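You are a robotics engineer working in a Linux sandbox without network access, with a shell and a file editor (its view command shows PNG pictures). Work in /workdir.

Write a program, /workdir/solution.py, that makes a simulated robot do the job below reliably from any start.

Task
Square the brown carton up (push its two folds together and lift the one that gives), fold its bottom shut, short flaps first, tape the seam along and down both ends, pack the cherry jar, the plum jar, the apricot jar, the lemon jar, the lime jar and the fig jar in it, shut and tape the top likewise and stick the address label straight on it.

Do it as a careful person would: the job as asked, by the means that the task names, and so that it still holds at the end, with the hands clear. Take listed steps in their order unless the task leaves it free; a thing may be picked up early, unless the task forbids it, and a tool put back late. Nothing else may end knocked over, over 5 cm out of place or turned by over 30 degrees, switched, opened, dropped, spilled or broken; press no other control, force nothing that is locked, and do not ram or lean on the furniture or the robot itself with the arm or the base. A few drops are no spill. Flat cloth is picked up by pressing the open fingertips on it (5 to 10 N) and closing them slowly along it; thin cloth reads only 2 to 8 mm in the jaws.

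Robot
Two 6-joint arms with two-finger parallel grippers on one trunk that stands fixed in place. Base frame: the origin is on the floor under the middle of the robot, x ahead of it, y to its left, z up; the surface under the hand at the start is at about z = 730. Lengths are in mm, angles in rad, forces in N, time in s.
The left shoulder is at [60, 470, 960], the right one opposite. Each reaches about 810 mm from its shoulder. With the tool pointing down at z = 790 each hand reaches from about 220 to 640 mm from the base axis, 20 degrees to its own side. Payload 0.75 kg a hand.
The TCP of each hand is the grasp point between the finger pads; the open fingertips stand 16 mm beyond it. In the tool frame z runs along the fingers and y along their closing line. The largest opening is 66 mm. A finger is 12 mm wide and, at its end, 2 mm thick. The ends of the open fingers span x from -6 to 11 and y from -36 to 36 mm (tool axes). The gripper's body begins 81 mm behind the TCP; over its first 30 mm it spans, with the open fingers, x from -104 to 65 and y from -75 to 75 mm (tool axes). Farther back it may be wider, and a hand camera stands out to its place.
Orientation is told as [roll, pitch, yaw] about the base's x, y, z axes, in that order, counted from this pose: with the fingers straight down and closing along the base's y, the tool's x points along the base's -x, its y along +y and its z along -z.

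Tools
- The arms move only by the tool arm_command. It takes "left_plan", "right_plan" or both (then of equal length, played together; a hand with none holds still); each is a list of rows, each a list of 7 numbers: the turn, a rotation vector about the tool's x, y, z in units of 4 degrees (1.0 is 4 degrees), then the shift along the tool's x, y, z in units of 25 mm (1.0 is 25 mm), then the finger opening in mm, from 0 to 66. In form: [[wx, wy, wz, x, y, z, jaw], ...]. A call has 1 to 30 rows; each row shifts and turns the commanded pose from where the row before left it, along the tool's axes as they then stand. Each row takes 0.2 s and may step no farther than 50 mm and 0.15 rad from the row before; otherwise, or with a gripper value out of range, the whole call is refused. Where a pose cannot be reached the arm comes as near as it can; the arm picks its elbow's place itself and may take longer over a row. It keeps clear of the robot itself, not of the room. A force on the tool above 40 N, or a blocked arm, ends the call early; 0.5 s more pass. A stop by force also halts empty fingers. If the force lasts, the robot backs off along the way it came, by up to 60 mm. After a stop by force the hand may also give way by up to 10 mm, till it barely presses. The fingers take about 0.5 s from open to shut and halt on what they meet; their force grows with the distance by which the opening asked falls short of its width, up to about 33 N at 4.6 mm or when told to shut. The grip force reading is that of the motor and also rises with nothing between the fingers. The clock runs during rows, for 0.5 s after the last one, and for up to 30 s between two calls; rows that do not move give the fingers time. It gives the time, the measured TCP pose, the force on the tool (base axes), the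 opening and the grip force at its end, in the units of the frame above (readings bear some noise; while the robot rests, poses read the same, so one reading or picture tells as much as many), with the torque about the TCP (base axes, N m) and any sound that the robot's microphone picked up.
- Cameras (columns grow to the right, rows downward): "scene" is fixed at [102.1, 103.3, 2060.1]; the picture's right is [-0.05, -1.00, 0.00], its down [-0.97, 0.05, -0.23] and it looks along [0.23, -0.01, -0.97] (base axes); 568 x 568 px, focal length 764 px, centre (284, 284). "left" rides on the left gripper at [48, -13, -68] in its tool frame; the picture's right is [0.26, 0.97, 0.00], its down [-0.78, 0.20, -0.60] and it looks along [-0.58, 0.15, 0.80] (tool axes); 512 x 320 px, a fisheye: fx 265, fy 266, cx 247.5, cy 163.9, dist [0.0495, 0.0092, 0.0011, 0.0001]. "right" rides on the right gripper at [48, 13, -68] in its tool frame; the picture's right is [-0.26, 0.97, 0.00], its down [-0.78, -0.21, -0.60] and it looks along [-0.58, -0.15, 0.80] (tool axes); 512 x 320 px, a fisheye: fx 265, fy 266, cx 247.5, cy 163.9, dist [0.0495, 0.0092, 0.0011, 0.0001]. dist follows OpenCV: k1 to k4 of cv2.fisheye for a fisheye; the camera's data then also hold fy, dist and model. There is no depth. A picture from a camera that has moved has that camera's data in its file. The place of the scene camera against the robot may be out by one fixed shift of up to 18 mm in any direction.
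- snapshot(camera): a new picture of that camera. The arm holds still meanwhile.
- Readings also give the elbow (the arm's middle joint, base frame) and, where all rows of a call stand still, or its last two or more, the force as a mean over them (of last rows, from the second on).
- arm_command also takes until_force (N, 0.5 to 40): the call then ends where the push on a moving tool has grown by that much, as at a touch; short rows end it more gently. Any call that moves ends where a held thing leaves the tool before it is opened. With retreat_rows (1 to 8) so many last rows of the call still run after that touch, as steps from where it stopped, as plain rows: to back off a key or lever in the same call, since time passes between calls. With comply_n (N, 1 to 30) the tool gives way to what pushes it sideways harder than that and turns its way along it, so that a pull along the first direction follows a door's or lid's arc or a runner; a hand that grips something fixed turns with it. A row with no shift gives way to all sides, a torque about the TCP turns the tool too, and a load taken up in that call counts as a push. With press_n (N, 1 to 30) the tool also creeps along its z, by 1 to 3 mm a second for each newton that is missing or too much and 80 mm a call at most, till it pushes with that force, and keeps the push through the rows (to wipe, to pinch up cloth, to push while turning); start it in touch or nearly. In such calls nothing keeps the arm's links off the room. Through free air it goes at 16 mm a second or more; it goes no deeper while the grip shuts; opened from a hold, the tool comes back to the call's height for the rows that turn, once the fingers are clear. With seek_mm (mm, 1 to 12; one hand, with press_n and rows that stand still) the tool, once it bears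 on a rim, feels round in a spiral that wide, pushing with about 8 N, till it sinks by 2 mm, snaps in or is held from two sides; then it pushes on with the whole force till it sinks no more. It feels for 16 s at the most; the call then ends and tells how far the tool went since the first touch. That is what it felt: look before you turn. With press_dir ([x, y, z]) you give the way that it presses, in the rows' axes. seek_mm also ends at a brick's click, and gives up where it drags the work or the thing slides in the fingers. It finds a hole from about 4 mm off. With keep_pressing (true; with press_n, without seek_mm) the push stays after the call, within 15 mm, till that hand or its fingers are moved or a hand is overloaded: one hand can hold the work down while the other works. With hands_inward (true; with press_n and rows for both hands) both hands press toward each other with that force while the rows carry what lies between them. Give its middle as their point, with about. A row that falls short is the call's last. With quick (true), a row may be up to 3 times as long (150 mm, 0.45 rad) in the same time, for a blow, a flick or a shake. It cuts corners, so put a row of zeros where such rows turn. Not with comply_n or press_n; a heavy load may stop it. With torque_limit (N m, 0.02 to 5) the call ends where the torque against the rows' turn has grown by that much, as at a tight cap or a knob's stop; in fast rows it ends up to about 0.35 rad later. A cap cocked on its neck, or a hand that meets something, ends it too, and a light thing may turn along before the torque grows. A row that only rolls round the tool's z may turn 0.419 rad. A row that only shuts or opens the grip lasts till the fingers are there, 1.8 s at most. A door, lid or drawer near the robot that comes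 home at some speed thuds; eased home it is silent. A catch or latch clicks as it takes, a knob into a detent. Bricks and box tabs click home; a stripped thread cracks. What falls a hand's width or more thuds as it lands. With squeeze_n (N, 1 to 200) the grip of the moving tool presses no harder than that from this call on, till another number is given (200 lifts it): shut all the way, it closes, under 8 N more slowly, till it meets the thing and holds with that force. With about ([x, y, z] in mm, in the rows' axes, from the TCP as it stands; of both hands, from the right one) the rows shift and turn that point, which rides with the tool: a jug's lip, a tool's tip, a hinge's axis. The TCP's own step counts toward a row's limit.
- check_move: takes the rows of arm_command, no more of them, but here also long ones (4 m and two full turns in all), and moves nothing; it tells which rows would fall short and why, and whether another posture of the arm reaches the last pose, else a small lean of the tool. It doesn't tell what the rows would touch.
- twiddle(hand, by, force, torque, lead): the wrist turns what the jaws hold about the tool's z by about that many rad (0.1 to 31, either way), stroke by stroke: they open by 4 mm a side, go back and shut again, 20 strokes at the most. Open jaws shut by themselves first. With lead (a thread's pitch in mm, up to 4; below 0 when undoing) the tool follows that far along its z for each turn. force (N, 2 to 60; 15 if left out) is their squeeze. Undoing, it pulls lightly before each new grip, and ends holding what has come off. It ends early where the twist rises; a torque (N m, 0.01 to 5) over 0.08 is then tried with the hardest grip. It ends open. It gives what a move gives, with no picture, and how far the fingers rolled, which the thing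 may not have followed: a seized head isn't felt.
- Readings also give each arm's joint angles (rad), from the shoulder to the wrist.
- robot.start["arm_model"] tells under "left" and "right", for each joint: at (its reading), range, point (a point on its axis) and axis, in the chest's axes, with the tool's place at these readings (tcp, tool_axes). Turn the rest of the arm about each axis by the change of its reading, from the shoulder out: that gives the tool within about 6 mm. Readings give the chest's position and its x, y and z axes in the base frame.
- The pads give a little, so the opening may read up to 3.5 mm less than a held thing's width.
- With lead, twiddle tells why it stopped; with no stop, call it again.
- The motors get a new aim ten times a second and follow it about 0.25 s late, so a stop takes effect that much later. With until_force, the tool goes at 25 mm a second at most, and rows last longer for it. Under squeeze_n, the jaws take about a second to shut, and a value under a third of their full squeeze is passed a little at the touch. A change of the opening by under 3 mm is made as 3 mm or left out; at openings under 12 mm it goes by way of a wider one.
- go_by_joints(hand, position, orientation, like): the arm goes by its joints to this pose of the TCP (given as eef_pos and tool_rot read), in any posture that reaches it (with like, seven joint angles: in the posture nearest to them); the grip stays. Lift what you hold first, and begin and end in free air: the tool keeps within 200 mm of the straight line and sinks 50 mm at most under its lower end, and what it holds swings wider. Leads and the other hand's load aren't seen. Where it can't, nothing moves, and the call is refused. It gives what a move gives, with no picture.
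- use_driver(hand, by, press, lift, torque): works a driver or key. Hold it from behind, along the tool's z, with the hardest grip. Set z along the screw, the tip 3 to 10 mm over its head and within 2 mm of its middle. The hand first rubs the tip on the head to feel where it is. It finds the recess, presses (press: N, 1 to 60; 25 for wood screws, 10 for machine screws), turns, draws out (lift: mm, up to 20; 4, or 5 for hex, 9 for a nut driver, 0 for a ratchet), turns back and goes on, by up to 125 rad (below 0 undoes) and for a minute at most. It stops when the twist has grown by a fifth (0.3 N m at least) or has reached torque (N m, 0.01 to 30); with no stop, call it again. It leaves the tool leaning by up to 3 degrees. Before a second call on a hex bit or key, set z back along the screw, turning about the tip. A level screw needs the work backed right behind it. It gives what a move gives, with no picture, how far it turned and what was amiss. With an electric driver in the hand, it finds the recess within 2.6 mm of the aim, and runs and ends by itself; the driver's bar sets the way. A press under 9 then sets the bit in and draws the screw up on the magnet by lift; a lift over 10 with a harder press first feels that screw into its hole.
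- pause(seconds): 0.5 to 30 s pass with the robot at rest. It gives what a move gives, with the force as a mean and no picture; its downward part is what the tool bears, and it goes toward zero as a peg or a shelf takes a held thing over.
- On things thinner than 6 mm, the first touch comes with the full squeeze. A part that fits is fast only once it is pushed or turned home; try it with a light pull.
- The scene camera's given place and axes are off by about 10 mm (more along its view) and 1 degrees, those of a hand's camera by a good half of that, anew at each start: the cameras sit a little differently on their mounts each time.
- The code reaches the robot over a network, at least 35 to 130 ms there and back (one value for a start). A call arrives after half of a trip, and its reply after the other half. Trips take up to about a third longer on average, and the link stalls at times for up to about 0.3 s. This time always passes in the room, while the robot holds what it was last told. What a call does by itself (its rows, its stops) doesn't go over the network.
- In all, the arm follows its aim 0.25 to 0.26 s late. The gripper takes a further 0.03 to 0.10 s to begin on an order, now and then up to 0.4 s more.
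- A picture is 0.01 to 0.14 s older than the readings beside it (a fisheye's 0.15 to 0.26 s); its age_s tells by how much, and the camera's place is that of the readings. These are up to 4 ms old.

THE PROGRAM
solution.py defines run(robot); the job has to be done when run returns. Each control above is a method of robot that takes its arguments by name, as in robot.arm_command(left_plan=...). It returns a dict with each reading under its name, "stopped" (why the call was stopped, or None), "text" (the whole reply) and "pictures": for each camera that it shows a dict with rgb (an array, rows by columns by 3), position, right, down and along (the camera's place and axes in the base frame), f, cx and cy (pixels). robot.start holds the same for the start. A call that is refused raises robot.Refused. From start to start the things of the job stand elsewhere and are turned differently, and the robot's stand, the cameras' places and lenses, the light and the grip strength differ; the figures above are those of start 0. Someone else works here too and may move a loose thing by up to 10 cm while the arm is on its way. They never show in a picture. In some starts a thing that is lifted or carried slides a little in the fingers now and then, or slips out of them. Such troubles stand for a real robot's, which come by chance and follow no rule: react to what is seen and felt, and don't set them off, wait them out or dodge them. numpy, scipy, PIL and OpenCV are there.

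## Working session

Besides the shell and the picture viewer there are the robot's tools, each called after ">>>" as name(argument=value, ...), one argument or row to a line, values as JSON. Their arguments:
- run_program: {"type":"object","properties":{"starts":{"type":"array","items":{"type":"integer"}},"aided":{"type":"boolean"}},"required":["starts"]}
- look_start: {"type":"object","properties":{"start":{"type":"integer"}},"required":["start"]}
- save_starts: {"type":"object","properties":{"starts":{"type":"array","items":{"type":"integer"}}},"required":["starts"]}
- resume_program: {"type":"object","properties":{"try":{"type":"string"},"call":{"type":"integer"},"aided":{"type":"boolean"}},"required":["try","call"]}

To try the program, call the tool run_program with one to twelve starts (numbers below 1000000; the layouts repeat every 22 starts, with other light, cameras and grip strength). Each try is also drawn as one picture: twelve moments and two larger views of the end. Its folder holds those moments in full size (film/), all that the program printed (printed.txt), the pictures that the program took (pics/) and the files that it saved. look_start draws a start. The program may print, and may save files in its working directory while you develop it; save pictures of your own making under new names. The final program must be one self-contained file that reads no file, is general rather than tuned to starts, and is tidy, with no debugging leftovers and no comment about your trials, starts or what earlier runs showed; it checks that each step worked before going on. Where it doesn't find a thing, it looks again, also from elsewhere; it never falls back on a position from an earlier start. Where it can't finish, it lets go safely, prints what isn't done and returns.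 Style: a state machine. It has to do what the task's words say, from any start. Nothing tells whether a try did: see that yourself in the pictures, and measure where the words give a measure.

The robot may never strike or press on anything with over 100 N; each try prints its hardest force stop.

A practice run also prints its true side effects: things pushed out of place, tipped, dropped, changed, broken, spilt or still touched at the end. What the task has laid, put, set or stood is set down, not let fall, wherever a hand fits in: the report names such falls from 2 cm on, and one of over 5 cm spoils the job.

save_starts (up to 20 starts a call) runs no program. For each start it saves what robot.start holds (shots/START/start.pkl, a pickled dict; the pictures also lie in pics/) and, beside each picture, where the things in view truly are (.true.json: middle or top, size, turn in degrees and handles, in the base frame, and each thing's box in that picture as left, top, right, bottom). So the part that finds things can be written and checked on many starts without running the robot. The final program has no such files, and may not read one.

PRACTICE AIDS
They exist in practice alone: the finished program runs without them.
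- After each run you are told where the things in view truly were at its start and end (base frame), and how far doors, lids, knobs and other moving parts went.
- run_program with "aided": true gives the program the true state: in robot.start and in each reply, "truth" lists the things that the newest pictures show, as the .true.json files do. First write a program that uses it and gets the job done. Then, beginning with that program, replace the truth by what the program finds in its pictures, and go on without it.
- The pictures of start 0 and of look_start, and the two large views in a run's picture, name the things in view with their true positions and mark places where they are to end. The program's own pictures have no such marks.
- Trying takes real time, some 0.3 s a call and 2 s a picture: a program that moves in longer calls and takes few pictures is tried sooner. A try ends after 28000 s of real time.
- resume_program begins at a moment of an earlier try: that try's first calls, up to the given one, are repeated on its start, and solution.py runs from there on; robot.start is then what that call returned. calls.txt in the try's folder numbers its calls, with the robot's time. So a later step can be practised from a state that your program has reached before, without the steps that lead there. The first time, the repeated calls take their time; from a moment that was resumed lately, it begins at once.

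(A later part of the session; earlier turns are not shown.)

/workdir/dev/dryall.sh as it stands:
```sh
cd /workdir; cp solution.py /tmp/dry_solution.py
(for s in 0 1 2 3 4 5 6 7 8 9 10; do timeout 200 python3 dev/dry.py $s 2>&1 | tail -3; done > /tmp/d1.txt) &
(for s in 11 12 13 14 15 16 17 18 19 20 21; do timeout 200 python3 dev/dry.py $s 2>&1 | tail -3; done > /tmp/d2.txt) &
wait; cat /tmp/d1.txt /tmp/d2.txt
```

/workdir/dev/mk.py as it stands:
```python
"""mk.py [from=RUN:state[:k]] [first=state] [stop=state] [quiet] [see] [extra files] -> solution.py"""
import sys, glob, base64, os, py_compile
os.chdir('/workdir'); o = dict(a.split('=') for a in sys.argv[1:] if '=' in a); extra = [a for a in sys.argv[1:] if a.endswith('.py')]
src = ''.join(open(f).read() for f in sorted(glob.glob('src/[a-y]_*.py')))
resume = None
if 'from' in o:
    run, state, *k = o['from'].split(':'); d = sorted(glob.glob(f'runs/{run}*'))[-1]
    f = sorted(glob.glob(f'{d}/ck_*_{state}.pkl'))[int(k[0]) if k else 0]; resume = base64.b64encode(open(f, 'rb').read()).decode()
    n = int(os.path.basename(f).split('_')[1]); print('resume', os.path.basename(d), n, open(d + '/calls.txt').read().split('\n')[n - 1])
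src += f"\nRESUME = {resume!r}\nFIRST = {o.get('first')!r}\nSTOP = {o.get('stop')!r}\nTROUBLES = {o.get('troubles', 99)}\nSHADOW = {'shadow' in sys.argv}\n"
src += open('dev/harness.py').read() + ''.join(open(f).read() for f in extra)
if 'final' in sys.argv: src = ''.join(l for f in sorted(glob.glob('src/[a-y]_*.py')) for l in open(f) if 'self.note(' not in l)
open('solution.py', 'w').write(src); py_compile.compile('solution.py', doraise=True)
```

```bash
cd /workdir; echo "Rig.place = lambda self, picture: None" >> dev/dry_stubs.py; time sh dev/dryall.sh | cut -c1-200
```

```text
The carton is packed, taped and labelled.
start 0: check_label t=1100 jar moves 10 slides 1 cpu 10 {'square': (-20, 90)}
The carton is packed, taped and labelled.
start 1: check_label t=1124 jar moves 11 slides 1 cpu 11 {'square': (-20, 90)}
The carton is packed, taped and labelled.
start 2: check_label t=1061 jar moves 8 slides 1 cpu 11 {'square': (-20, 90)}
The carton is packed, taped and labelled.
start 3: check_label t=1121 jar moves 10 slides 2 cpu 11 {'square': (-20, 90)}
The carton is packed, taped and labelled.
start 4: check_label t=1098 jar moves 9 slides 1 cpu 11 {'square': (-20, 90)}
The carton is packed, taped and labelled.
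start 5: check_label t=1126 jar moves 10 slides 1 cpu 12 {'square': (-20, 90)}
The carton is packed, taped and labelled.
start 6: check_label t=1158 jar moves 12 slides 1 cpu 12 {'square': (-20, 90)}
The carton is packed, taped and labelled.
start 7: check_label t=1071 jar moves 8 slides 1 cpu 11 {'square': (-20, 90)}
The carton is packed, taped and labelled.
start 8: check_label t=1109 jar moves 10 slides 1 cpu 11 {'square': (-20, 90)}
The carton is packed, taped and labelled.
start 9: check_label t=1109 jar moves 10 slides 1 cpu 11 {'square': (-20, 90)}
The carton is packed, taped and labelled.
start 10: check_label t=1140 jar moves 10 slides 1 cpu 12 {'square': (-20, 90)}
The carton is packed, taped and labelled.
start 11: check_label t=1098 jar moves 10 slides 1 cpu 11 {'square': (-20, 90)}
The carton is packed, taped and labelled.
start 12: check_label t=1096 jar moves 9 slides 1 cpu 12 {'square': (-20, 90)}
The carton is packed, taped and labelled.
start 13: check_label t=1134 jar moves 11 slides 1 cpu 12 {'square': (-20, 90)}
The carton is packed, taped and labelled.
start 14: check_label t=1153 jar moves 11 slides 2 cpu 11 {'square': (-20, 90)}
The carton is packed, taped and labelled.
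start 15: check_label t=1128 jar moves 11 slides 1 cpu 12 {'square': (-20, 90)}
The carton is packed, taped and labelled.
start 16: check_label t=1115 jar moves 10 slides 1 cpu 12 {'square': (-20, 90)}
The carton is packed, taped and labelled.
start 17: check_label t=1109 jar moves 10 slides 1 cpu 11 {'square': (-20, 90)}
The carton is packed, taped and labelled.
start 18: check_label t=1108 jar moves 10 slides 1 cpu 12 {'square': (-20, 90)}
The carton is packed, taped and labelled.
start 19: check_label t=1099 jar moves 10 slides 1 cpu 11 {'square': (-20, 90)}
The carton is packed, taped and labelled.
start 20: check_label t=1136 jar moves 11 slides 1 cpu 11 {'square': (-20, 90)}
The carton is packed, taped and labelled.
start 21: check_label t=1225 jar moves 13 slides 2 cpu 26 {'square': (-20, 90), 'lay_label': (19, -10)}
real	2m28.067s
user	4m29.005s
sys	0m1.418s
```

```bash
cd /workdir; python3 dev/mk.py troubles=8; cp -r src /tmp/src_106
```

```text
(no output)
```

>>> run_program(
  starts=[153,154,155,156,157,158,159,160,161,162,163,164],
  aided=true,
)

```text
start 153: the program ran to its end; ended at 1529 s after 962 calls; force stops 0; side effects: none; picture: runs/106_start153/film.png
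truly, at the start (base frame, mm): cherry jar middle [667.0, 264.0, 753.0], turned 72.0 degrees; brown carton inside top [401.0, 392.0, 808.0], turned -74.0 degrees; plum jar middle [319.0, -48.0, 753.0], turned -109.0 degrees; apricot jar middle [450.0, 70.0, 753.0], turned -41.0 degrees; lemon jar middle [429.0, -90.0, 753.0], turned -21.0 degrees; lime jar middle [531.0, 67.0, 753.0], turned -178.0 degrees; fig jar middle [526.0, -95.0, 753.0], turned 76.0 degrees; address label middle [639.0, 68.0, 805.0], turned -109.0 degrees; brown carton back bottom flap middle [399.0, 236.0, 741.0], turned to 0.0 degrees (shut 90.0, open 0.0); growing cup middle [345.0, -185.0, 752.0], turned -90.0 degrees; brown carton front bottom flap middle [359.0, 380.0, 732.0], turned to 0.0 degrees (shut 90.0, open 0.0); brown carton left bottom flap middle [354.0, 410.0, 738.0], turned to 0.0 degrees (shut 90.0, open 0.0); brown carton back wall middle [489.0, 261.0, 741.0], turned to 178.0 degrees (shut 90.0, open 0.0); growing cup middle [435.0, -185.0, 752.0], turned -90.0 degrees; brown carton left wall middle [441.0, 435.0, 738.0], turned to 2.0 degrees (shut 90.0, open 0.0); chives name plate middle [330.0, -285.0, 754.0], turned -90.0 degrees
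truly, at the end (base frame, mm): brown carton middle [316.0, 96.0, 787.0], turned 35.0 degrees; address label middle [376.0, 7.0, 845.0], turned -55.0 degrees; thyme name plate middle [330.0, -360.0, 754.0], turned -90.0 degrees; chives name plate middle [330.0, -285.0, 754.0], turned -90.0 degrees; basil name plate middle [330.0, -435.0, 754.0], turned -90.0 degrees; label rack middle [330.0, -360.0, 738.0], turned -90.0 degrees; dipstick middle [330.0, -525.0, 770.0], turned -90.0 degrees; brown carton front top flap middle [338.0, 65.0, 843.0], turned to 90.1 degrees (shut 90.0, open 0.0); growing cup middle [345.0, -185.0, 752.0], turned -90.0 degrees; planter trough middle [446.0, -390.0, 761.0], turned -90.0 degrees; dipstick block middle [330.0, -525.0, 744.0], turned -90.0 degrees; brown carton right top flap middle [417.0, 72.0, 839.0], turned to 90.0 degrees (shut 90.0, open 0.0); growing cup middle [435.0, -185.0, 752.0], turned -90.0 degrees; brown carton right wall middle [448.0, 93.0, 787.0], turned to 89.7 degrees (shut 90.0, open 0.0); brown carton left top flap middle [303.0, -6.0, 839.0], turned to 90.0 degrees (shut 90.0, open 0.0); brown carton back top flap middle [382.0, 1.0, 843.0], turned to 90.3 degrees (shut 90.0, open 0.0)
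truly, parts that move: brown carton back bottom flap turns from 90 (shut) to 0 (open) degrees: 0 at the start, -10.8 to 90.3 on the way, 90 at the end; brown carton front bottom flap turns from 90 (shut) to 0 (open) degrees: 0 at the start, -3.8 to 90.4 on the way, 90 at the end; brown carton left bottom flap turns from 90 (shut) to 0 (open) degrees: 0 at the start, 0 to 138.7 on the way, 89.7 at the end; brown carton back wall turns from 90 (shut) to 0 (open) degrees: 178 at the start, 45 to 178 on the way, 90.3 at the end; brown carton left wall turns from 90 (shut) to 0 (open) degrees: 2 at the start, 2 to 135 on the way, 89.7 at the end; brown carton back top flap turns from 90 (shut) to 0 (open) degrees: 0 at the start, -81.7 to 90.3 on the way, 90.3 at the end; brown carton front top flap turns from 90 (shut) to 0 (open) degrees: 0 at the start, -82 to 90.4 on the way, 90.1 at the end; brown carton left top flap turns from 90 (shut) to 0 (open) degrees: 0 at the start, -89 to 136.3 on the way, 90 at the end
pack: a move was cut short: stopped in row 6 (left hand): the held thing left the tool; the commanded pose is now the measured one
The carton is packed, taped and labelled.

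start 154: the program ran to its end; ended at 1480 s after 967 calls; force stops 0; side effects: none; picture: runs/106_start154/film.png
truly, at the start (base frame, mm): cherry jar middle [352.0, -91.0, 753.0], turned 42.0 degrees; brown carton inside top [357.0, 255.0, 808.0], turned -90.0 degrees; plum jar middle [296.0, -181.0, 753.0], turned 144.0 degrees; apricot jar middle [512.0, -121.0, 753.0], turned -179.0 degrees; lemon jar middle [577.0, 97.0, 753.0], turned -28.0 degrees; lime jar middle [504.0, -38.0, 753.0], turned -81.0 degrees; fig jar middle [438.0, -191.0, 753.0], turned 176.0 degrees; address label middle [624.0, -114.0, 805.0], turned -76.0 degrees; brown carton back wall middle [406.0, 105.0, 741.0], turned to 178.0 degrees (shut 90.0, open 0.0); brown carton back bottom flap middle [312.0, 105.0, 741.0], turned to 0.0 degrees (shut 90.0, open 0.0); brown carton left wall middle [407.0, 285.0, 738.0], turned to 2.0 degrees (shut 90.0, open 0.0); brown carton front bottom flap middle [313.0, 255.0, 732.0], turned to 0.0 degrees (shut 90.0, open 0.0); brown carton left bottom flap middle [317.0, 285.0, 738.0], turned to 0.0 degrees (shut 90.0, open 0.0); brown carton right wall middle [406.0, 75.0, 734.0], turned to 2.0 degrees (shut 90.0, open 0.0); brown carton right bottom flap middle [316.0, 75.0, 734.0], turned to -0.0 degrees (shut 90.0, open 0.0); brown carton back top flap middle [500.0, 104.0, 741.0], turned to 0.0 degrees (shut 90.0, open 0.0)
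truly, at the end (base frame, mm): brown carton middle [313.0, 95.0, 787.0], turned 36.0 degrees; address label middle [378.0, 2.0, 845.0], turned -55.0 degrees; growing cup middle [295.0, -335.0, 752.0], turned -90.0 degrees; chives name plate middle [280.0, -435.0, 754.0], turned -90.0 degrees; growing cup middle [385.0, -335.0, 752.0], turned -90.0 degrees; thyme name plate middle [280.0, -510.0, 754.0], turned -90.0 degrees; brown carton front top flap middle [336.0, 65.0, 843.0], turned to 90.2 degrees (shut 90.0, open 0.0); label rack middle [280.0, -510.0, 738.0], turned -90.0 degrees; growing cup middle [475.0, -335.0, 752.0], turned -90.0 degrees; brown carton right top flap middle [414.0, 74.0, 839.0], turned to 90.0 degrees (shut 90.0, open 0.0); red tape gun middle [423.0, 497.0, 759.0], turned 8.0 degrees; basil name plate middle [280.0, -585.0, 754.0], turned -90.0 degrees; planter trough middle [396.0, -540.0, 761.0], turned -90.0 degrees; brown carton left top flap middle [304.0, -7.0, 839.0], turned to 90.0 degrees (shut 90.0, open 0.0); brown carton right wall middle [445.0, 97.0, 787.0], turned to 89.8 degrees (shut 90.0, open 0.0); brown carton left wall middle [273.0, -30.0, 787.0], turned to 89.8 degrees (shut 90.0, open 0.0)
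truly, parts that move: brown carton back wall turns from 90 (shut) to 0 (open) degrees: 178 at the start, 45 to 178 on the way, 90.2 at the end; brown carton back bottom flap turns from 90 (shut) to 0 (open) degrees: 0 at the start, -9.9 to 90.3 on the way, 90 at the end; brown carton left wall turns from 90 (shut) to 0 (open) degrees: 2 at the start, 2 to 135 on the way, 89.8 at the end; brown carton front bottom flap turns from 90 (shut) to 0 (open) degrees: 0 at the start, -3.5 to 90.3 on the way, 90 at the end; brown carton left bottom flap turns from 90 (shut) to 0 (open) degrees: 0 at the start, 0 to 138.5 on the way, 89.7 at the end; brown carton right wall turns from 90 (shut) to 0 (open) degrees: 2 at the start, 2 to 91 on the way, 89.8 at the end; brown carton right bottom flap turns from 90 (shut) to 0 (open) degrees: -0 at the start, -0.4 to 137 on the way, 89.7 at the end; brown carton back top flap turns from 90 (shut) to 0 (open) degrees: 0 at the start, -85.9 to 90.3 on the way, 90.3 at the end
pack: the apricot jar is not to be seen
The carton is packed, taped and labelled.

start 155: the program ran to its end; ended at 1323 s after 861 calls; force stops 0; side effects: none; picture: runs/106_start155/film.png
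truly, at the start (base frame, mm): cherry jar middle [369.0, -183.0, 753.0], turned -166.0 degrees; brown carton inside top [354.0, 252.0, 808.0], turned -98.0 degrees; plum jar middle [276.0, -180.0, 753.0], turned -146.0 degrees; apricot jar middle [588.0, -264.0, 753.0], turned -96.0 degrees; lemon jar middle [346.0, -39.0, 753.0], turned 119.0 degrees; lime jar middle [628.0, 62.0, 753.0], turned -9.0 degrees; fig jar middle [490.0, -49.0, 753.0], turned -12.0 degrees; address label middle [583.0, -122.0, 805.0], turned -90.0 degrees; brown carton back bottom flap middle [290.0, 109.0, 741.0], turned to 0.0 degrees (shut 90.0, open 0.0); brown carton back wall middle [383.0, 96.0, 741.0], turned to 178.0 degrees (shut 90.0, open 0.0); brown carton right bottom flap middle [290.0, 79.0, 734.0], turned to -0.0 degrees (shut 90.0, open 0.0); brown carton right wall middle [379.0, 66.0, 734.0], turned to 2.0 degrees (shut 90.0, open 0.0); growing cup middle [295.0, -335.0, 752.0], turned -90.0 degrees; growing cup middle [385.0, -335.0, 752.0], turned -90.0 degrees; brown carton front bottom flap middle [310.0, 258.0, 732.0], turned to 0.0 degrees (shut 90.0, open 0.0); brown carton back top flap middle [476.0, 84.0, 741.0], turned to 0.0 degrees (shut 90.0, open 0.0)
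truly, at the end (base frame, mm): brown carton middle [311.0, 100.0, 787.0], turned 45.0 degrees; address label middle [394.0, 20.0, 845.0], turned -46.0 degrees; growing cup middle [295.0, -335.0, 752.0], turned -90.0 degrees; chives name plate middle [280.0, -435.0, 754.0], turned -90.0 degrees; growing cup middle [385.0, -335.0, 752.0], turned -90.0 degrees; brown carton front top flap middle [338.0, 73.0, 843.0], turned to 90.1 degrees (shut 90.0, open 0.0); thyme name plate middle [280.0, -510.0, 754.0], turned -90.0 degrees; brown carton right top flap middle [414.0, 95.0, 839.0], turned to 90.0 degrees (shut 90.0, open 0.0); growing cup middle [475.0, -335.0, 752.0], turned -90.0 degrees; label rack middle [280.0, -510.0, 738.0], turned -90.0 degrees; red tape gun middle [413.0, 495.0, 759.0], turned 7.0 degrees; brown carton right wall middle [441.0, 122.0, 787.0], turned to 89.8 degrees (shut 90.0, open 0.0); planter trough middle [396.0, -540.0, 761.0], turned -90.0 degrees; basil name plate middle [280.0, -585.0, 754.0], turned -90.0 degrees; brown carton left top flap middle [317.0, -3.0, 839.0], turned to 90.0 degrees (shut 90.0, open 0.0); brown carton back top flap middle [393.0, 19.0, 843.0], turned to 90.3 degrees (shut 90.0, open 0.0)
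truly, parts that move: brown carton back bottom flap turns from 90 (shut) to 0 (open) degrees: 0 at the start, -11 to 90.3 on the way, 90 at the end; brown carton back wall turns from 90 (shut) to 0 (open) degrees: 178 at the start, 45 to 178 on the way, 90.2 at the end; brown carton right bottom flap turns from 90 (shut) to 0 (open) degrees: -0 at the start, -0 to 136.3 on the way, 89.7 at the end; brown carton right wall turns from 90 (shut) to 0 (open) degrees: 2 at the start, 2 to 135 on the way, 89.8 at the end; brown carton front bottom flap turns from 90 (shut) to 0 (open) degrees: 0 at the start, -1.5 to 90.4 on the way, 90 at the end; brown carton back top flap turns from 90 (shut) to 0 (open) degrees: 0 at the start, -86.1 to 90.3 on the way, 90.3 at the end; brown carton left bottom flap turns from 90 (shut) to 0 (open) degrees: 0 at the start, 0 to 138.2 on the way, 89.7 at the end; brown carton left wall turns from 90 (shut) to 0 (open) degrees: 2 at the start, 2 to 135 on the way, 89.8 at the end
The carton is packed, taped and labelled.

start 156: the program ran to its end; ended at 1327 s after 854 calls; force stops 0; side effects: none; picture: runs/106_start156/film.png
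truly, at the start (base frame, mm): cherry jar middle [335.0, -103.0, 753.0], turned 49.0 degrees; brown carton inside top [330.0, 270.0, 808.0], turned -90.0 degrees; plum jar middle [287.0, -218.0, 753.0], turned 89.0 degrees; apricot jar middle [558.0, 114.0, 753.0], turned 116.0 degrees; lemon jar middle [389.0, -187.0, 753.0], turned 42.0 degrees; lime jar middle [520.0, -44.0, 753.0], turned -99.0 degrees; fig jar middle [485.0, -200.0, 753.0], turned 46.0 degrees; address label middle [610.0, -110.0, 805.0], turned -90.0 degrees; dipstick middle [280.0, -675.0, 770.0], turned -90.0 degrees; brown carton back bottom flap middle [286.0, 120.0, 741.0], turned to 0.0 degrees (shut 90.0, open 0.0); brown carton back wall middle [380.0, 120.0, 741.0], turned to 178.0 degrees (shut 90.0, open 0.0); brown carton right bottom flap middle [290.0, 90.0, 734.0], turned to -0.0 degrees (shut 90.0, open 0.0); brown carton right wall middle [380.0, 90.0, 734.0], turned to 2.0 degrees (shut 90.0, open 0.0); dipstick block middle [280.0, -675.0, 744.0], turned -90.0 degrees; brown carton front bottom flap middle [286.0, 270.0, 732.0], turned to 0.0 degrees (shut 90.0, open 0.0); basil name plate middle [280.0, -585.0, 754.0], turned -90.0 degrees
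truly, at the end (base frame, mm): brown carton middle [316.0, 101.0, 787.0], turned 41.0 degrees; address label middle [396.0, 17.0, 845.0], turned -51.0 degrees; growing cup middle [295.0, -335.0, 752.0], turned -90.0 degrees; chives name plate middle [280.0, -435.0, 754.0], turned -90.0 degrees; growing cup middle [385.0, -335.0, 752.0], turned -90.0 degrees; thyme name plate middle [280.0, -510.0, 754.0], turned -90.0 degrees; brown carton front top flap middle [341.0, 72.0, 843.0], turned to 90.1 degrees (shut 90.0, open 0.0); growing cup middle [475.0, -335.0, 752.0], turned -90.0 degrees; label rack middle [280.0, -510.0, 738.0], turned -90.0 degrees; brown carton right top flap middle [419.0, 88.0, 839.0], turned to 90.0 degrees (shut 90.0, open 0.0); red tape gun middle [423.0, 499.0, 759.0], turned 11.0 degrees; basil name plate middle [280.0, -585.0, 754.0], turned -90.0 degrees; planter trough middle [396.0, -540.0, 761.0], turned -90.0 degrees; brown carton right wall middle [448.0, 113.0, 787.0], turned to 89.7 degrees (shut 90.0, open 0.0); brown carton left top flap middle [315.0, -2.0, 839.0], turned to 90.0 degrees (shut 90.0, open 0.0); brown carton back top flap middle [392.0, 14.0, 843.0], turned to 90.3 degrees (shut 90.0, open 0.0)
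truly, parts that move: brown carton back bottom flap turns from 90 (shut) to 0 (open) degrees: 0 at the start, -9.6 to 90.3 on the way, 90 at the end; brown carton back wall turns from 90 (shut) to 0 (open) degrees: 178 at the start, 45 to 178 on the way, 90.3 at the end; brown carton right bottom flap turns from 90 (shut) to 0 (open) degrees: -0 at the start, -1 to 136.3 on the way, 89.7 at the end; brown carton right wall turns from 90 (shut) to 0 (open) degrees: 2 at the start, 2 to 135 on the way, 89.7 at the end; brown carton front bottom flap turns from 90 (shut) to 0 (open) degrees: 0 at the start, -1.6 to 90.4 on the way, 90 at the end; brown carton left bottom flap turns from 90 (shut) to 0 (open) degrees: 0 at the start, -0.2 to 137.7 on the way, 89.7 at the end; brown carton left wall turns from 90 (shut) to 0 (open) degrees: 2 at the start, 2 to 135 on the way, 89.7 at the end; brown carton left top flap turns from 90 (shut) to 0 (open) degrees: 0 at the start, -88.1 to 136.3 on the way, 90 at the end
pack: the carton has moved
The carton is packed, taped and labelled.

start 157: the program ran to its end; ended at 1372 s after 833 calls; force stops 0; side effects: none; picture: runs/106_start157/film.png
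truly, at the start (base frame, mm): cherry jar middle [279.0, 0.0, 753.0], turned -156.0 degrees; brown carton inside top [398.0, 341.0, 808.0], turned -103.0 degrees; plum jar middle [320.0, -181.0, 753.0], turned 152.0 degrees; apricot jar middle [592.0, 182.0, 753.0], turned 25.0 degrees; lemon jar middle [371.0, -8.0, 753.0], turned 23.0 degrees; lime jar middle [478.0, 18.0, 753.0], turned -12.0 degrees; fig jar middle [509.0, -189.0, 753.0], turned 67.0 degrees; address label middle [626.0, -113.0, 805.0], turned -71.0 degrees; brown carton back bottom flap middle [322.0, 205.0, 741.0], turned to 0.0 degrees (shut 90.0, open 0.0); brown carton back wall middle [413.0, 184.0, 741.0], turned to 178.0 degrees (shut 90.0, open 0.0); brown carton right bottom flap middle [319.0, 174.0, 734.0], turned to -0.0 degrees (shut 90.0, open 0.0); brown carton right wall middle [406.0, 154.0, 734.0], turned to 2.0 degrees (shut 90.0, open 0.0); brown carton front bottom flap middle [355.0, 351.0, 732.0], turned to 0.0 degrees (shut 90.0, open 0.0); brown carton left bottom flap middle [365.0, 379.0, 738.0], turned to 0.0 degrees (shut 90.0, open 0.0); brown carton left wall middle [453.0, 359.0, 738.0], turned to 2.0 degrees (shut 90.0, open 0.0); growing cup middle [385.0, -285.0, 752.0], turned -90.0 degrees
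truly, at the end (base frame, mm): brown carton middle [309.0, 100.0, 787.0], turned 36.0 degrees; address label middle [373.0, 7.0, 845.0], turned -54.0 degrees; growing cup middle [295.0, -285.0, 752.0], turned -90.0 degrees; chives name plate middle [280.0, -385.0, 754.0], turned -90.0 degrees; growing cup middle [385.0, -285.0, 752.0], turned -90.0 degrees; thyme name plate middle [280.0, -460.0, 754.0], turned -90.0 degrees; label rack middle [280.0, -460.0, 738.0], turned -90.0 degrees; brown carton front top flap middle [332.0, 70.0, 843.0], turned to 90.1 degrees (shut 90.0, open 0.0); basil name plate middle [280.0, -535.0, 754.0], turned -90.0 degrees; growing cup middle [475.0, -285.0, 752.0], turned -90.0 degrees; brown carton right top flap middle [411.0, 79.0, 839.0], turned to 90.0 degrees (shut 90.0, open 0.0); planter trough middle [396.0, -490.0, 761.0], turned -90.0 degrees; brown carton left top flap middle [300.0, -2.0, 839.0], turned to 90.0 degrees (shut 90.0, open 0.0); dipstick middle [280.0, -625.0, 770.0], turned -90.0 degrees; brown carton right wall middle [441.0, 102.0, 787.0], turned to 89.6 degrees (shut 90.0, open 0.0); brown carton left wall middle [269.0, -25.0, 787.0], turned to 89.6 degrees (shut 90.0, open 0.0)
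truly, parts that move: brown carton back bottom flap turns from 90 (shut) to 0 (open) degrees: 0 at the start, -9.9 to 90.3 on the way, 90 at the end; brown carton back wall turns from 90 (shut) to 0 (open) degrees: 178 at the start, 45 to 178 on the way, 90.4 at the end; brown carton right bottom flap turns from 90 (shut) to 0 (open) degrees: -0 at the start, -0 to 136.4 on the way, 89.7 at the end; brown carton right wall turns from 90 (shut) to 0 (open) degrees: 2 at the start, 2 to 135 on the way, 89.6 at the end; brown carton front bottom flap turns from 90 (shut) to 0 (open) degrees: 0 at the start, -2 to 90.4 on the way, 90 at the end; brown carton left bottom flap turns from 90 (shut) to 0 (open) degrees: 0 at the start, 0 to 137.1 on the way, 89.7 at the end; brown carton left wall turns from 90 (shut) to 0 (open) degrees: 2 at the start, 2 to 135 on the way, 89.6 at the end; brown carton left top flap turns from 90 (shut) to 0 (open) degrees: 0 at the start, -88.5 to 136.3 on the way, 90 at the end
The carton is packed, taped and labelled.

start 158: the program ran to its end; ended at 1318 s after 805 calls; force stops 0; side effects: none; picture: runs/106_start158/film.png
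truly, at the start (base frame, mm): cherry jar middle [581.0, 57.0, 753.0], turned 38.0 degrees; brown carton inside top [388.0, 233.0, 808.0], turned -102.0 degrees; plum jar middle [317.0, -96.0, 753.0], turned 159.0 degrees; apricot jar middle [421.0, -97.0, 753.0], turned -144.0 degrees; lemon jar middle [261.0, -246.0, 753.0], turned -76.0 degrees; lime jar middle [342.0, -216.0, 753.0], turned -108.0 degrees; fig jar middle [519.0, -154.0, 753.0], turned 15.0 degrees; address label middle [647.0, -99.0, 805.0], turned -96.0 degrees; brown carton back bottom flap middle [313.0, 95.0, 741.0], turned to 0.0 degrees (shut 90.0, open 0.0); brown carton right bottom flap middle [311.0, 65.0, 734.0], turned to -0.0 degrees (shut 90.0, open 0.0); brown carton back wall middle [405.0, 76.0, 741.0], turned to 178.0 degrees (shut 90.0, open 0.0); brown carton front bottom flap middle [344.0, 242.0, 732.0], turned to 0.0 degrees (shut 90.0, open 0.0); brown carton left bottom flap middle [354.0, 270.0, 738.0], turned to 0.0 degrees (shut 90.0, open 0.0); brown carton right wall middle [399.0, 46.0, 734.0], turned to 2.0 degrees (shut 90.0, open 0.0); brown carton left wall middle [442.0, 252.0, 738.0], turned to 2.0 degrees (shut 90.0, open 0.0); growing cup middle [295.0, -335.0, 752.0], turned -90.0 degrees
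truly, at the end (base frame, mm): brown carton middle [312.0, 100.0, 787.0], turned 37.0 degrees; address label middle [375.0, 10.0, 845.0], turned -54.0 degrees; growing cup middle [295.0, -335.0, 752.0], turned -90.0 degrees; chives name plate middle [280.0, -435.0, 754.0], turned -90.0 degrees; growing cup middle [385.0, -335.0, 752.0], turned -90.0 degrees; brown carton front top flap middle [335.0, 70.0, 843.0], turned to 90.2 degrees (shut 90.0, open 0.0); thyme name plate middle [280.0, -510.0, 754.0], turned -90.0 degrees; label rack middle [280.0, -510.0, 738.0], turned -90.0 degrees; brown carton right top flap middle [413.0, 81.0, 839.0], turned to 90.0 degrees (shut 90.0, open 0.0); growing cup middle [475.0, -335.0, 752.0], turned -90.0 degrees; basil name plate middle [280.0, -585.0, 754.0], turned -90.0 degrees; planter trough middle [396.0, -540.0, 761.0], turned -90.0 degrees; brown carton right wall middle [444.0, 104.0, 787.0], turned to 89.7 degrees (shut 90.0, open 0.0); brown carton left top flap middle [304.0, -3.0, 839.0], turned to 90.0 degrees (shut 90.0, open 0.0); brown carton back top flap middle [382.0, 8.0, 843.0], turned to 90.3 degrees (shut 90.0, open 0.0); red tape gun middle [455.0, 509.0, 759.0], turned 5.0 degrees
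truly, parts that move: brown carton back bottom flap turns from 90 (shut) to 0 (open) degrees: 0 at the start, -5 to 90.3 on the way, 90 at the end; brown carton right bottom flap turns from 90 (shut) to 0 (open) degrees: -0 at the start, -1.1 to 136.4 on the way, 89.7 at the end; brown carton back wall turns from 90 (shut) to 0 (open) degrees: 178 at the start, 45 to 178 on the way, 90.3 at the end; brown carton front bottom flap turns from 90 (shut) to 0 (open) degrees: 0 at the start, -1.5 to 90.4 on the way, 90 at the end; brown carton left bottom flap turns from 90 (shut) to 0 (open) degrees: 0 at the start, 0 to 138.3 on the way, 89.7 at the end; brown carton right wall turns from 90 (shut) to 0 (open) degrees: 2 at the start, 2 to 135 on the way, 89.7 at the end; brown carton left wall turns from 90 (shut) to 0 (open) degrees: 2 at the start, 2 to 135 on the way, 89.7 at the end; brown carton left top flap turns from 90 (shut) to 0 (open) degrees: 0 at the start, -88.9 to 134.8 on the way, 90 at the end
The carton is packed, taped and labelled.

start 159: the program ran to its end; ended at 1388 s after 837 calls; force stops 0; side effects: none; picture: runs/106_start159/film.png
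truly, at the start (base frame, mm): cherry jar middle [510.0, -243.0, 753.0], turned 130.0 degrees; brown carton inside top [363.0, 241.0, 808.0], turned -80.0 degrees; plum jar middle [281.0, -5.0, 753.0], turned 16.0 degrees; apricot jar middle [359.0, -101.0, 753.0], turned -82.0 degrees; lemon jar middle [526.0, -153.0, 753.0], turned -93.0 degrees; lime jar middle [482.0, -50.0, 753.0], turned -115.0 degrees; fig jar middle [296.0, -190.0, 753.0], turned -169.0 degrees; address label middle [622.0, -117.0, 805.0], turned -110.0 degrees; brown carton back wall middle [439.0, 102.0, 741.0], turned to 178.0 degrees (shut 90.0, open 0.0); brown carton back bottom flap middle [347.0, 85.0, 741.0], turned to 0.0 degrees (shut 90.0, open 0.0); brown carton front bottom flap middle [320.0, 233.0, 732.0], turned to 0.0 degrees (shut 90.0, open 0.0); brown carton left wall middle [407.0, 280.0, 738.0], turned to 2.0 degrees (shut 90.0, open 0.0); brown carton back top flap middle [532.0, 119.0, 741.0], turned to 0.0 degrees (shut 90.0, open 0.0); brown carton left bottom flap middle [318.0, 263.0, 738.0], turned to 0.0 degrees (shut 90.0, open 0.0); brown carton front top flap middle [504.0, 267.0, 732.0], turned to 0.0 degrees (shut 90.0, open 0.0); brown carton left top flap middle [495.0, 296.0, 738.0], turned to 0.0 degrees (shut 90.0, open 0.0)
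truly, at the end (base frame, mm): brown carton middle [326.0, 103.0, 787.0], turned 38.0 degrees; address label middle [393.0, 12.0, 845.0], turned -53.0 degrees; growing cup middle [295.0, -335.0, 752.0], turned -90.0 degrees; chives name plate middle [280.0, -435.0, 754.0], turned -90.0 degrees; growing cup middle [385.0, -335.0, 752.0], turned -90.0 degrees; brown carton front top flap middle [349.0, 73.0, 843.0], turned to 90.2 degrees (shut 90.0, open 0.0); thyme name plate middle [280.0, -510.0, 754.0], turned -90.0 degrees; brown carton right top flap middle [427.0, 85.0, 839.0], turned to 89.9 degrees (shut 90.0, open 0.0); growing cup middle [475.0, -335.0, 752.0], turned -90.0 degrees; label rack middle [280.0, -510.0, 738.0], turned -90.0 degrees; basil name plate middle [280.0, -585.0, 754.0], turned -90.0 degrees; planter trough middle [396.0, -540.0, 761.0], turned -90.0 degrees; brown carton right wall middle [457.0, 108.0, 787.0], turned to 89.7 degrees (shut 90.0, open 0.0); red tape gun middle [490.0, 470.0, 759.0], turned -9.0 degrees; brown carton left top flap middle [319.0, 0.0, 839.0], turned to 89.9 degrees (shut 90.0, open 0.0); brown carton back top flap middle [397.0, 12.0, 843.0], turned to 90.2 degrees (shut 90.0, open 0.0)
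truly, parts that move: brown carton back wall turns from 90 (shut) to 0 (open) degrees: 178 at the start, 45 to 178 on the way, 90.3 at the end; brown carton back bottom flap turns from 90 (shut) to 0 (open) degrees: 0 at the start, -10.6 to 90.3 on the way, 90 at the end; brown carton front bottom flap turns from 90 (shut) to 0 (open) degrees: 0 at the start, -1.5 to 90.3 on the way, 90 at the end; brown carton left wall turns from 90 (shut) to 0 (open) degrees: 2 at the start, 2 to 135 on the way, 89.7 at the end; brown carton back top flap turns from 90 (shut) to 0 (open) degrees: 0 at the start, -80 to 90.3 on the way, 90.2 at the end; brown carton left bottom flap turns from 90 (shut) to 0 (open) degrees: 0 at the start, 0 to 137.8 on the way, 89.7 at the end; brown carton front top flap turns from 90 (shut) to 0 (open) degrees: 0 at the start, -81.2 to 90.4 on the way, 90.2 at the end; brown carton left top flap turns from 90 (shut) to 0 (open) degrees: 0 at the start, -90.4 to 133.1 on the way, 89.9 at the end
The carton is packed, taped and labelled.

start 160: the program ran to its end; ended at 1347 s after 888 calls; force stops 0; side effects: none; picture: runs/106_start160/film.png
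truly, at the start (base frame, mm): cherry jar middle [316.0, -30.0, 753.0], turned -52.0 degrees; brown carton inside top [330.0, 270.0, 808.0], turned -90.0 degrees; plum jar middle [555.0, 76.0, 753.0], turned 30.0 degrees; apricot jar middle [405.0, -60.0, 753.0], turned -99.0 degrees; lemon jar middle [480.0, -29.0, 753.0], turned 163.0 degrees; lime jar middle [556.0, 176.0, 753.0], turned -127.0 degrees; fig jar middle [315.0, -118.0, 753.0], turned -168.0 degrees; address label middle [610.0, -110.0, 805.0], turned -90.0 degrees; brown carton right wall middle [380.0, 90.0, 734.0], turned to 2.0 degrees (shut 90.0, open 0.0); brown carton right bottom flap middle [290.0, 90.0, 734.0], turned to -0.0 degrees (shut 90.0, open 0.0); brown carton back bottom flap middle [286.0, 120.0, 741.0], turned to 0.0 degrees (shut 90.0, open 0.0); brown carton back wall middle [380.0, 120.0, 741.0], turned to 178.0 degrees (shut 90.0, open 0.0); growing cup middle [295.0, -335.0, 752.0], turned -90.0 degrees; growing cup middle [385.0, -335.0, 752.0], turned -90.0 degrees; brown carton front bottom flap middle [286.0, 270.0, 732.0], turned to 0.0 degrees (shut 90.0, open 0.0); brown carton left bottom flap middle [290.0, 300.0, 738.0], turned to 0.0 degrees (shut 90.0, open 0.0)
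truly, at the end (base frame, mm): brown carton middle [312.0, 102.0, 787.0], turned 45.0 degrees; address label middle [395.0, 24.0, 845.0], turned -47.0 degrees; growing cup middle [295.0, -335.0, 752.0], turned -90.0 degrees; chives name plate middle [280.0, -435.0, 754.0], turned -90.0 degrees; growing cup middle [385.0, -335.0, 752.0], turned -90.0 degrees; brown carton front top flap middle [339.0, 76.0, 843.0], turned to 90.2 degrees (shut 90.0, open 0.0); thyme name plate middle [280.0, -510.0, 754.0], turned -90.0 degrees; brown carton right top flap middle [415.0, 97.0, 839.0], turned to 90.0 degrees (shut 90.0, open 0.0); growing cup middle [475.0, -335.0, 752.0], turned -90.0 degrees; label rack middle [280.0, -510.0, 738.0], turned -90.0 degrees; brown carton right wall middle [442.0, 125.0, 787.0], turned to 89.8 degrees (shut 90.0, open 0.0); red tape gun middle [427.0, 496.0, 759.0], turned 11.0 degrees; basil name plate middle [280.0, -585.0, 754.0], turned -90.0 degrees; planter trough middle [396.0, -540.0, 761.0], turned -90.0 degrees; brown carton left top flap middle [318.0, 0.0, 839.0], turned to 90.0 degrees (shut 90.0, open 0.0); brown carton back top flap middle [394.0, 22.0, 843.0], turned to 90.3 degrees (shut 90.0, open 0.0)
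truly, parts that move: brown carton right wall turns from 90 (shut) to 0 (open) degrees: 2 at the start, 2 to 135 on the way, 89.8 at the end; brown carton right bottom flap turns from 90 (shut) to 0 (open) degrees: -0 at the start, -0.5 to 136.1 on the way, 89.7 at the end; brown carton back bottom flap turns from 90 (shut) to 0 (open) degrees: 0 at the start, -9.6 to 90.3 on the way, 90 at the end; brown carton back wall turns from 90 (shut) to 0 (open) degrees: 178 at the start, 45 to 178 on the way, 90.2 at the end; brown carton front bottom flap turns from 90 (shut) to 0 (open) degrees: 0 at the start, -2.4 to 90.4 on the way, 90 at the end; brown carton left bottom flap turns from 90 (shut) to 0 (open) degrees: 0 at the start, 0 to 138.5 on the way, 89.7 at the end; brown carton left wall turns from 90 (shut) to 0 (open) degrees: 2 at the start, 2 to 135 on the way, 89.8 at the end; brown carton left top flap turns from 90 (shut) to 0 (open) degrees: 0 at the start, -88.2 to 134.4 on the way, 90 at the end
The carton is packed, taped and labelled.

start 161: the program ran to its end; ended at 1395 s after 855 calls; force stops 0; side effects: none; picture: runs/106_start161/film.png
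truly, at the start (base frame, mm): cherry jar middle [342.0, -253.0, 753.0], turned 133.0 degrees; brown carton inside top [338.0, 264.0, 808.0], turned -115.0 degrees; plum jar middle [524.0, -87.0, 753.0], turned -131.0 degrees; apricot jar middle [569.0, 183.0, 753.0], turned 28.0 degrees; lemon jar middle [442.0, -199.0, 753.0], turned -32.0 degrees; lime jar middle [577.0, -4.0, 753.0], turned 88.0 degrees; fig jar middle [388.0, -88.0, 753.0], turned 173.0 degrees; address label middle [629.0, -172.0, 805.0], turned -81.0 degrees; brown carton back wall middle [320.0, 107.0, 741.0], turned to 178.0 degrees (shut 90.0, open 0.0); brown carton back top flap middle [405.0, 68.0, 741.0], turned to 0.0 degrees (shut 90.0, open 0.0); brown carton left wall middle [396.0, 270.0, 738.0], turned to 2.0 degrees (shut 90.0, open 0.0); brown carton front top flap middle [468.0, 204.0, 732.0], turned to 0.0 degrees (shut 90.0, open 0.0); brown carton left top flap middle [477.0, 232.0, 738.0], turned to 0.0 degrees (shut 90.0, open 0.0); brown carton right wall middle [307.0, 80.0, 734.0], turned to 2.0 degrees (shut 90.0, open 0.0); brown carton right top flap middle [389.0, 42.0, 734.0], turned to -0.0 degrees (shut 90.0, open 0.0); brown carton back bottom flap middle [235.0, 147.0, 741.0], turned to 0.0 degrees (shut 90.0, open 0.0)
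truly, at the end (base frame, mm): brown carton middle [319.0, 97.0, 787.0], turned 40.0 degrees; address label middle [391.0, 8.0, 845.0], turned -52.0 degrees; growing cup middle [295.0, -335.0, 752.0], turned -90.0 degrees; chives name plate middle [280.0, -435.0, 754.0], turned -90.0 degrees; growing cup middle [385.0, -335.0, 752.0], turned -90.0 degrees; thyme name plate middle [280.0, -510.0, 754.0], turned -90.0 degrees; brown carton front top flap middle [344.0, 68.0, 843.0], turned to 90.1 degrees (shut 90.0, open 0.0); growing cup middle [475.0, -335.0, 752.0], turned -90.0 degrees; label rack middle [280.0, -510.0, 738.0], turned -90.0 degrees; brown carton right top flap middle [422.0, 82.0, 839.0], turned to 90.0 degrees (shut 90.0, open 0.0); planter trough middle [396.0, -540.0, 761.0], turned -90.0 degrees; basil name plate middle [280.0, -585.0, 754.0], turned -90.0 degrees; brown carton left top flap middle [316.0, -6.0, 839.0], turned to 90.0 degrees (shut 90.0, open 0.0); brown carton right wall middle [451.0, 107.0, 787.0], turned to 89.8 degrees (shut 90.0, open 0.0); red tape gun middle [465.0, 487.0, 759.0], turned 5.0 degrees; brown carton left wall middle [287.0, -30.0, 787.0], turned to 89.8 degrees (shut 90.0, open 0.0)
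truly, parts that move: brown carton back wall turns from 90 (shut) to 0 (open) degrees: 178 at the start, 45 to 178 on the way, 90.2 at the end; brown carton back top flap turns from 90 (shut) to 0 (open) degrees: 0 at the start, -84.1 to 90.3 on the way, 90.3 at the end; brown carton left wall turns from 90 (shut) to 0 (open) degrees: 2 at the start, 2 to 135 on the way, 89.8 at the end; brown carton front top flap turns from 90 (shut) to 0 (open) degrees: 0 at the start, -84.6 to 90.3 on the way, 90.1 at the end; brown carton left top flap turns from 90 (shut) to 0 (open) degrees: 0 at the start, -88.1 to 136.4 on the way, 90 at the end; brown carton right wall turns from 90 (shut) to 0 (open) degrees: 2 at the start, 2 to 135 on the way, 89.8 at the end; brown carton right top flap turns from 90 (shut) to 0 (open) degrees: -0 at the start, -87.4 to 123.6 on the way, 90 at the end; brown carton back bottom flap turns from 90 (shut) to 0 (open) degrees: 0 at the start, -7.7 to 90.3 on the way, 90 at the end
fetch_gun: a move was cut short: stopped in row 7 (left hand): the held thing left the tool; the commanded pose is now the measured one
pack: a move was cut short: stopped in row 6 (right hand): the held thing left the tool; the commanded pose is now the measured one
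The carton is packed, taped and labelled.

start 162: the program ran to its end; ended at 1345 s after 890 calls; force stops 0; side effects: none; picture: runs/106_start162/film.png
truly, at the start (base frame, mm): cherry jar middle [576.0, 150.0, 753.0], turned 94.0 degrees; brown carton inside top [346.0, 296.0, 808.0], turned -106.0 degrees; plum jar middle [519.0, -121.0, 753.0], turned -11.0 degrees; apricot jar middle [414.0, -29.0, 753.0], turned -71.0 degrees; lemon jar middle [411.0, -123.0, 753.0], turned -104.0 degrees; lime jar middle [584.0, 14.0, 753.0], turned 28.0 degrees; fig jar middle [395.0, -215.0, 753.0], turned -159.0 degrees; address label middle [602.0, -121.0, 805.0], turned -88.0 degrees; brown carton back wall middle [352.0, 138.0, 741.0], turned to 178.0 degrees (shut 90.0, open 0.0); brown carton left wall middle [402.0, 311.0, 738.0], turned to 2.0 degrees (shut 90.0, open 0.0); brown carton back bottom flap middle [262.0, 164.0, 741.0], turned to 0.0 degrees (shut 90.0, open 0.0); brown carton right wall middle [344.0, 109.0, 734.0], turned to 2.0 degrees (shut 90.0, open 0.0); brown carton front bottom flap middle [303.0, 308.0, 732.0], turned to 0.0 degrees (shut 90.0, open 0.0); brown carton left bottom flap middle [315.0, 336.0, 738.0], turned to 0.0 degrees (shut 90.0, open 0.0); brown carton back top flap middle [443.0, 112.0, 741.0], turned to 0.0 degrees (shut 90.0, open 0.0); brown carton right bottom flap middle [258.0, 134.0, 734.0], turned to -0.0 degrees (shut 90.0, open 0.0)
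truly, at the end (base frame, mm): brown carton middle [321.0, 94.0, 787.0], turned 40.0 degrees; address label middle [398.0, 5.0, 845.0], turned -52.0 degrees; growing cup middle [295.0, -335.0, 752.0], turned -90.0 degrees; chives name plate middle [280.0, -435.0, 754.0], turned -90.0 degrees; growing cup middle [385.0, -335.0, 752.0], turned -90.0 degrees; thyme name plate middle [280.0, -510.0, 754.0], turned -90.0 degrees; brown carton front top flap middle [346.0, 65.0, 843.0], turned to 90.1 degrees (shut 90.0, open 0.0); growing cup middle [475.0, -335.0, 752.0], turned -90.0 degrees; label rack middle [280.0, -510.0, 738.0], turned -90.0 degrees; brown carton right top flap middle [423.0, 80.0, 839.0], turned to 90.0 degrees (shut 90.0, open 0.0); planter trough middle [396.0, -540.0, 761.0], turned -90.0 degrees; basil name plate middle [280.0, -585.0, 754.0], turned -90.0 degrees; brown carton left top flap middle [319.0, -9.0, 839.0], turned to 90.0 degrees (shut 90.0, open 0.0); red tape gun middle [451.0, 491.0, 759.0], turned 5.0 degrees; brown carton right wall middle [453.0, 104.0, 787.0], turned to 89.8 degrees (shut 90.0, open 0.0); brown carton left wall middle [290.0, -34.0, 787.0], turned to 89.8 degrees (shut 90.0, open 0.0)
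truly, parts that move: brown carton back wall turns from 90 (shut) to 0 (open) degrees: 178 at the start, 45 to 178 on the way, 90.2 at the end; brown carton left wall turns from 90 (shut) to 0 (open) degrees: 2 at the start, 2 to 135 on the way, 89.8 at the end; brown carton back bottom flap turns from 90 (shut) to 0 (open) degrees: 0 at the start, -9.9 to 90.4 on the way, 90 at the end; brown carton right wall turns from 90 (shut) to 0 (open) degrees: 2 at the start, 2 to 135 on the way, 89.8 at the end; brown carton front bottom flap turns from 90 (shut) to 0 (open) degrees: 0 at the start, -1.5 to 90.4 on the way, 90 at the end; brown carton left bottom flap turns from 90 (shut) to 0 (open) degrees: 0 at the start, 0 to 138.2 on the way, 89.7 at the end; brown carton back top flap turns from 90 (shut) to 0 (open) degrees: 0 at the start, -79.8 to 90.3 on the way, 90.3 at the end; brown carton right bottom flap turns from 90 (shut) to 0 (open) degrees: -0 at the start, -1.7 to 135.9 on the way, 89.7 at the end
pack: a move was cut short: stopped in row 5 (right hand): the held thing left the tool; the commanded pose is now the measured one
The carton is packed, taped and labelled.

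start 163: the program ran to its end; ended at 1323 s after 821 calls; force stops 0; side effects: none; picture: runs/106_start163/film.png
truly, at the start (base frame, mm): cherry jar middle [307.0, -33.0, 753.0], turned -11.0 degrees; brown carton inside top [268.0, 248.0, 808.0], turned -92.0 degrees; plum jar middle [582.0, 7.0, 753.0], turned 52.0 degrees; apricot jar middle [467.0, -52.0, 753.0], turned -68.0 degrees; lemon jar middle [431.0, -196.0, 753.0], turned 116.0 degrees; lime jar middle [571.0, 174.0, 753.0], turned -161.0 degrees; fig jar middle [326.0, -168.0, 753.0], turned -70.0 degrees; address label middle [549.0, -195.0, 805.0], turned -78.0 degrees; label feeder middle [575.0, -190.0, 767.0], turned -78.0 degrees; brown carton left top flap middle [409.0, 273.0, 738.0], turned to 0.0 degrees (shut 90.0, open 0.0); brown carton front top flap middle [412.0, 243.0, 732.0], turned to 0.0 degrees (shut 90.0, open 0.0); brown carton left wall middle [319.0, 276.0, 738.0], turned to 2.0 degrees (shut 90.0, open 0.0); brown carton back top flap middle [407.0, 93.0, 741.0], turned to 0.0 degrees (shut 90.0, open 0.0); brown carton back wall middle [313.0, 96.0, 741.0], turned to 178.0 degrees (shut 90.0, open 0.0); brown carton right top flap middle [402.0, 63.0, 734.0], turned to -0.0 degrees (shut 90.0, open 0.0); growing cup middle [385.0, -335.0, 752.0], turned -90.0 degrees
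truly, at the end (base frame, mm): brown carton middle [315.0, 104.0, 787.0], turned 39.0 degrees; address label middle [381.0, 14.0, 845.0], turned -53.0 degrees; growing cup middle [295.0, -335.0, 752.0], turned -90.0 degrees; chives name plate middle [280.0, -435.0, 754.0], turned -90.0 degrees; growing cup middle [382.0, -334.0, 752.0], turned -87.0 degrees; thyme name plate middle [280.0, -510.0, 754.0], turned -90.0 degrees; brown carton front top flap middle [339.0, 74.0, 843.0], turned to 90.2 degrees (shut 90.0, open 0.0); growing cup middle [475.0, -335.0, 752.0], turned -90.0 degrees; label rack middle [280.0, -510.0, 738.0], turned -90.0 degrees; brown carton right top flap middle [417.0, 87.0, 839.0], turned to 90.0 degrees (shut 90.0, open 0.0); planter trough middle [396.0, -540.0, 761.0], turned -90.0 degrees; basil name plate middle [280.0, -585.0, 754.0], turned -90.0 degrees; brown carton right wall middle [446.0, 111.0, 787.0], turned to 89.7 degrees (shut 90.0, open 0.0); brown carton left top flap middle [310.0, 1.0, 839.0], turned to 90.0 degrees (shut 90.0, open 0.0); brown carton back top flap middle [388.0, 14.0, 843.0], turned to 90.3 degrees (shut 90.0, open 0.0); brown carton left wall middle [280.0, -23.0, 787.0], turned to 89.7 degrees (shut 90.0, open 0.0)
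truly, parts that move: brown carton left top flap turns from 90 (shut) to 0 (open) degrees: 0 at the start, -88.8 to 136.3 on the way, 90 at the end; brown carton front top flap turns from 90 (shut) to 0 (open) degrees: 0 at the start, -85.4 to 90.4 on the way, 90.2 at the end; brown carton left wall turns from 90 (shut) to 0 (open) degrees: 2 at the start, 2 to 135 on the way, 89.7 at the end; brown carton back top flap turns from 90 (shut) to 0 (open) degrees: 0 at the start, -86.8 to 90.3 on the way, 90.3 at the end; brown carton back wall turns from 90 (shut) to 0 (open) degrees: 178 at the start, 45 to 178 on the way, 90.3 at the end; brown carton right top flap turns from 90 (shut) to 0 (open) degrees: -0 at the start, -87.5 to 136.3 on the way, 90 at the end; brown carton right wall turns from 90 (shut) to 0 (open) degrees: 2 at the start, 2 to 135 on the way, 89.7 at the end; brown carton left bottom flap turns from 90 (shut) to 0 (open) degrees: 0 at the start, -0.3 to 138.3 on the way, 89.7 at the end
The carton is packed, taped and labelled.

start 164: the program ran to its end; ended at 1486 s after 951 calls; force stops 0; side effects: none; picture: runs/106_start164/film.png
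truly, at the start (base frame, mm): cherry jar middle [553.0, 51.0, 753.0], turned -111.0 degrees; brown carton inside top [330.0, 270.0, 808.0], turned -90.0 degrees; plum jar middle [336.0, -229.0, 753.0], turned -7.0 degrees; apricot jar middle [469.0, -48.0, 753.0], turned -19.0 degrees; lemon jar middle [284.0, -156.0, 753.0], turned -153.0 degrees; lime jar middle [496.0, -193.0, 753.0], turned -39.0 degrees; fig jar middle [556.0, 153.0, 753.0], turned 94.0 degrees; address label middle [610.0, -110.0, 805.0], turned -90.0 degrees; brown carton back wall middle [380.0, 120.0, 741.0], turned to 178.0 degrees (shut 90.0, open 0.0); brown carton back bottom flap middle [286.0, 120.0, 741.0], turned to 0.0 degrees (shut 90.0, open 0.0); brown carton right wall middle [380.0, 90.0, 734.0], turned to 2.0 degrees (shut 90.0, open 0.0); brown carton left wall middle [380.0, 300.0, 738.0], turned to 2.0 degrees (shut 90.0, open 0.0); brown carton back top flap middle [474.0, 120.0, 741.0], turned to 0.0 degrees (shut 90.0, open 0.0); brown carton front bottom flap middle [286.0, 270.0, 732.0], turned to 0.0 degrees (shut 90.0, open 0.0); brown carton right bottom flap middle [290.0, 90.0, 734.0], turned to -0.0 degrees (shut 90.0, open 0.0); brown carton left bottom flap middle [290.0, 300.0, 738.0], turned to 0.0 degrees (shut 90.0, open 0.0)
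truly, at the end (base frame, mm): brown carton middle [315.0, 108.0, 787.0], turned 39.0 degrees; address label middle [390.0, 17.0, 845.0], turned -54.0 degrees; growing cup middle [295.0, -335.0, 752.0], turned -90.0 degrees; chives name plate middle [280.0, -435.0, 754.0], turned -90.0 degrees; growing cup middle [385.0, -335.0, 752.0], turned -90.0 degrees; brown carton front top flap middle [339.0, 78.0, 843.0], turned to 90.1 degrees (shut 90.0, open 0.0); thyme name plate middle [280.0, -510.0, 754.0], turned -90.0 degrees; brown carton right top flap middle [417.0, 91.0, 839.0], turned to 90.0 degrees (shut 90.0, open 0.0); growing cup middle [475.0, -335.0, 752.0], turned -90.0 degrees; label rack middle [280.0, -510.0, 738.0], turned -90.0 degrees; red tape gun middle [420.0, 497.0, 759.0], turned 8.0 degrees; basil name plate middle [280.0, -585.0, 754.0], turned -90.0 degrees; brown carton right wall middle [447.0, 115.0, 787.0], turned to 89.7 degrees (shut 90.0, open 0.0); planter trough middle [396.0, -540.0, 761.0], turned -90.0 degrees; brown carton left top flap middle [310.0, 5.0, 839.0], turned to 90.0 degrees (shut 90.0, open 0.0); brown carton back top flap middle [388.0, 18.0, 843.0], turned to 90.3 degrees (shut 90.0, open 0.0)
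truly, parts that move: brown carton back wall turns from 90 (shut) to 0 (open) degrees: 178 at the start, 45 to 178 on the way, 90.3 at the end; brown carton back bottom flap turns from 90 (shut) to 0 (open) degrees: 0 at the start, -10.5 to 90.3 on the way, 90 at the end; brown carton right wall turns from 90 (shut) to 0 (open) degrees: 2 at the start, 2 to 135 on the way, 89.7 at the end; brown carton left wall turns from 90 (shut) to 0 (open) degrees: 2 at the start, 2 to 135 on the way, 89.7 at the end; brown carton back top flap turns from 90 (shut) to 0 (open) degrees: 0 at the start, -83.8 to 90.8 on the way, 90.3 at the end; brown carton front bottom flap turns from 90 (shut) to 0 (open) degrees: 0 at the start, -1.5 to 90.3 on the way, 90 at the end; brown carton right bottom flap turns from 90 (shut) to 0 (open) degrees: -0 at the start, -0.2 to 137.3 on the way, 89.7 at the end; brown carton left bottom flap turns from 90 (shut) to 0 (open) degrees: 0 at the start, 0 to 137.3 on the way, 89.7 at the end
tape: the roller has come off the end wall
The tape has not taken all along the seam.
return_gun: the tape gun has slipped out of the hand
The carton is packed, taped and labelled.
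```

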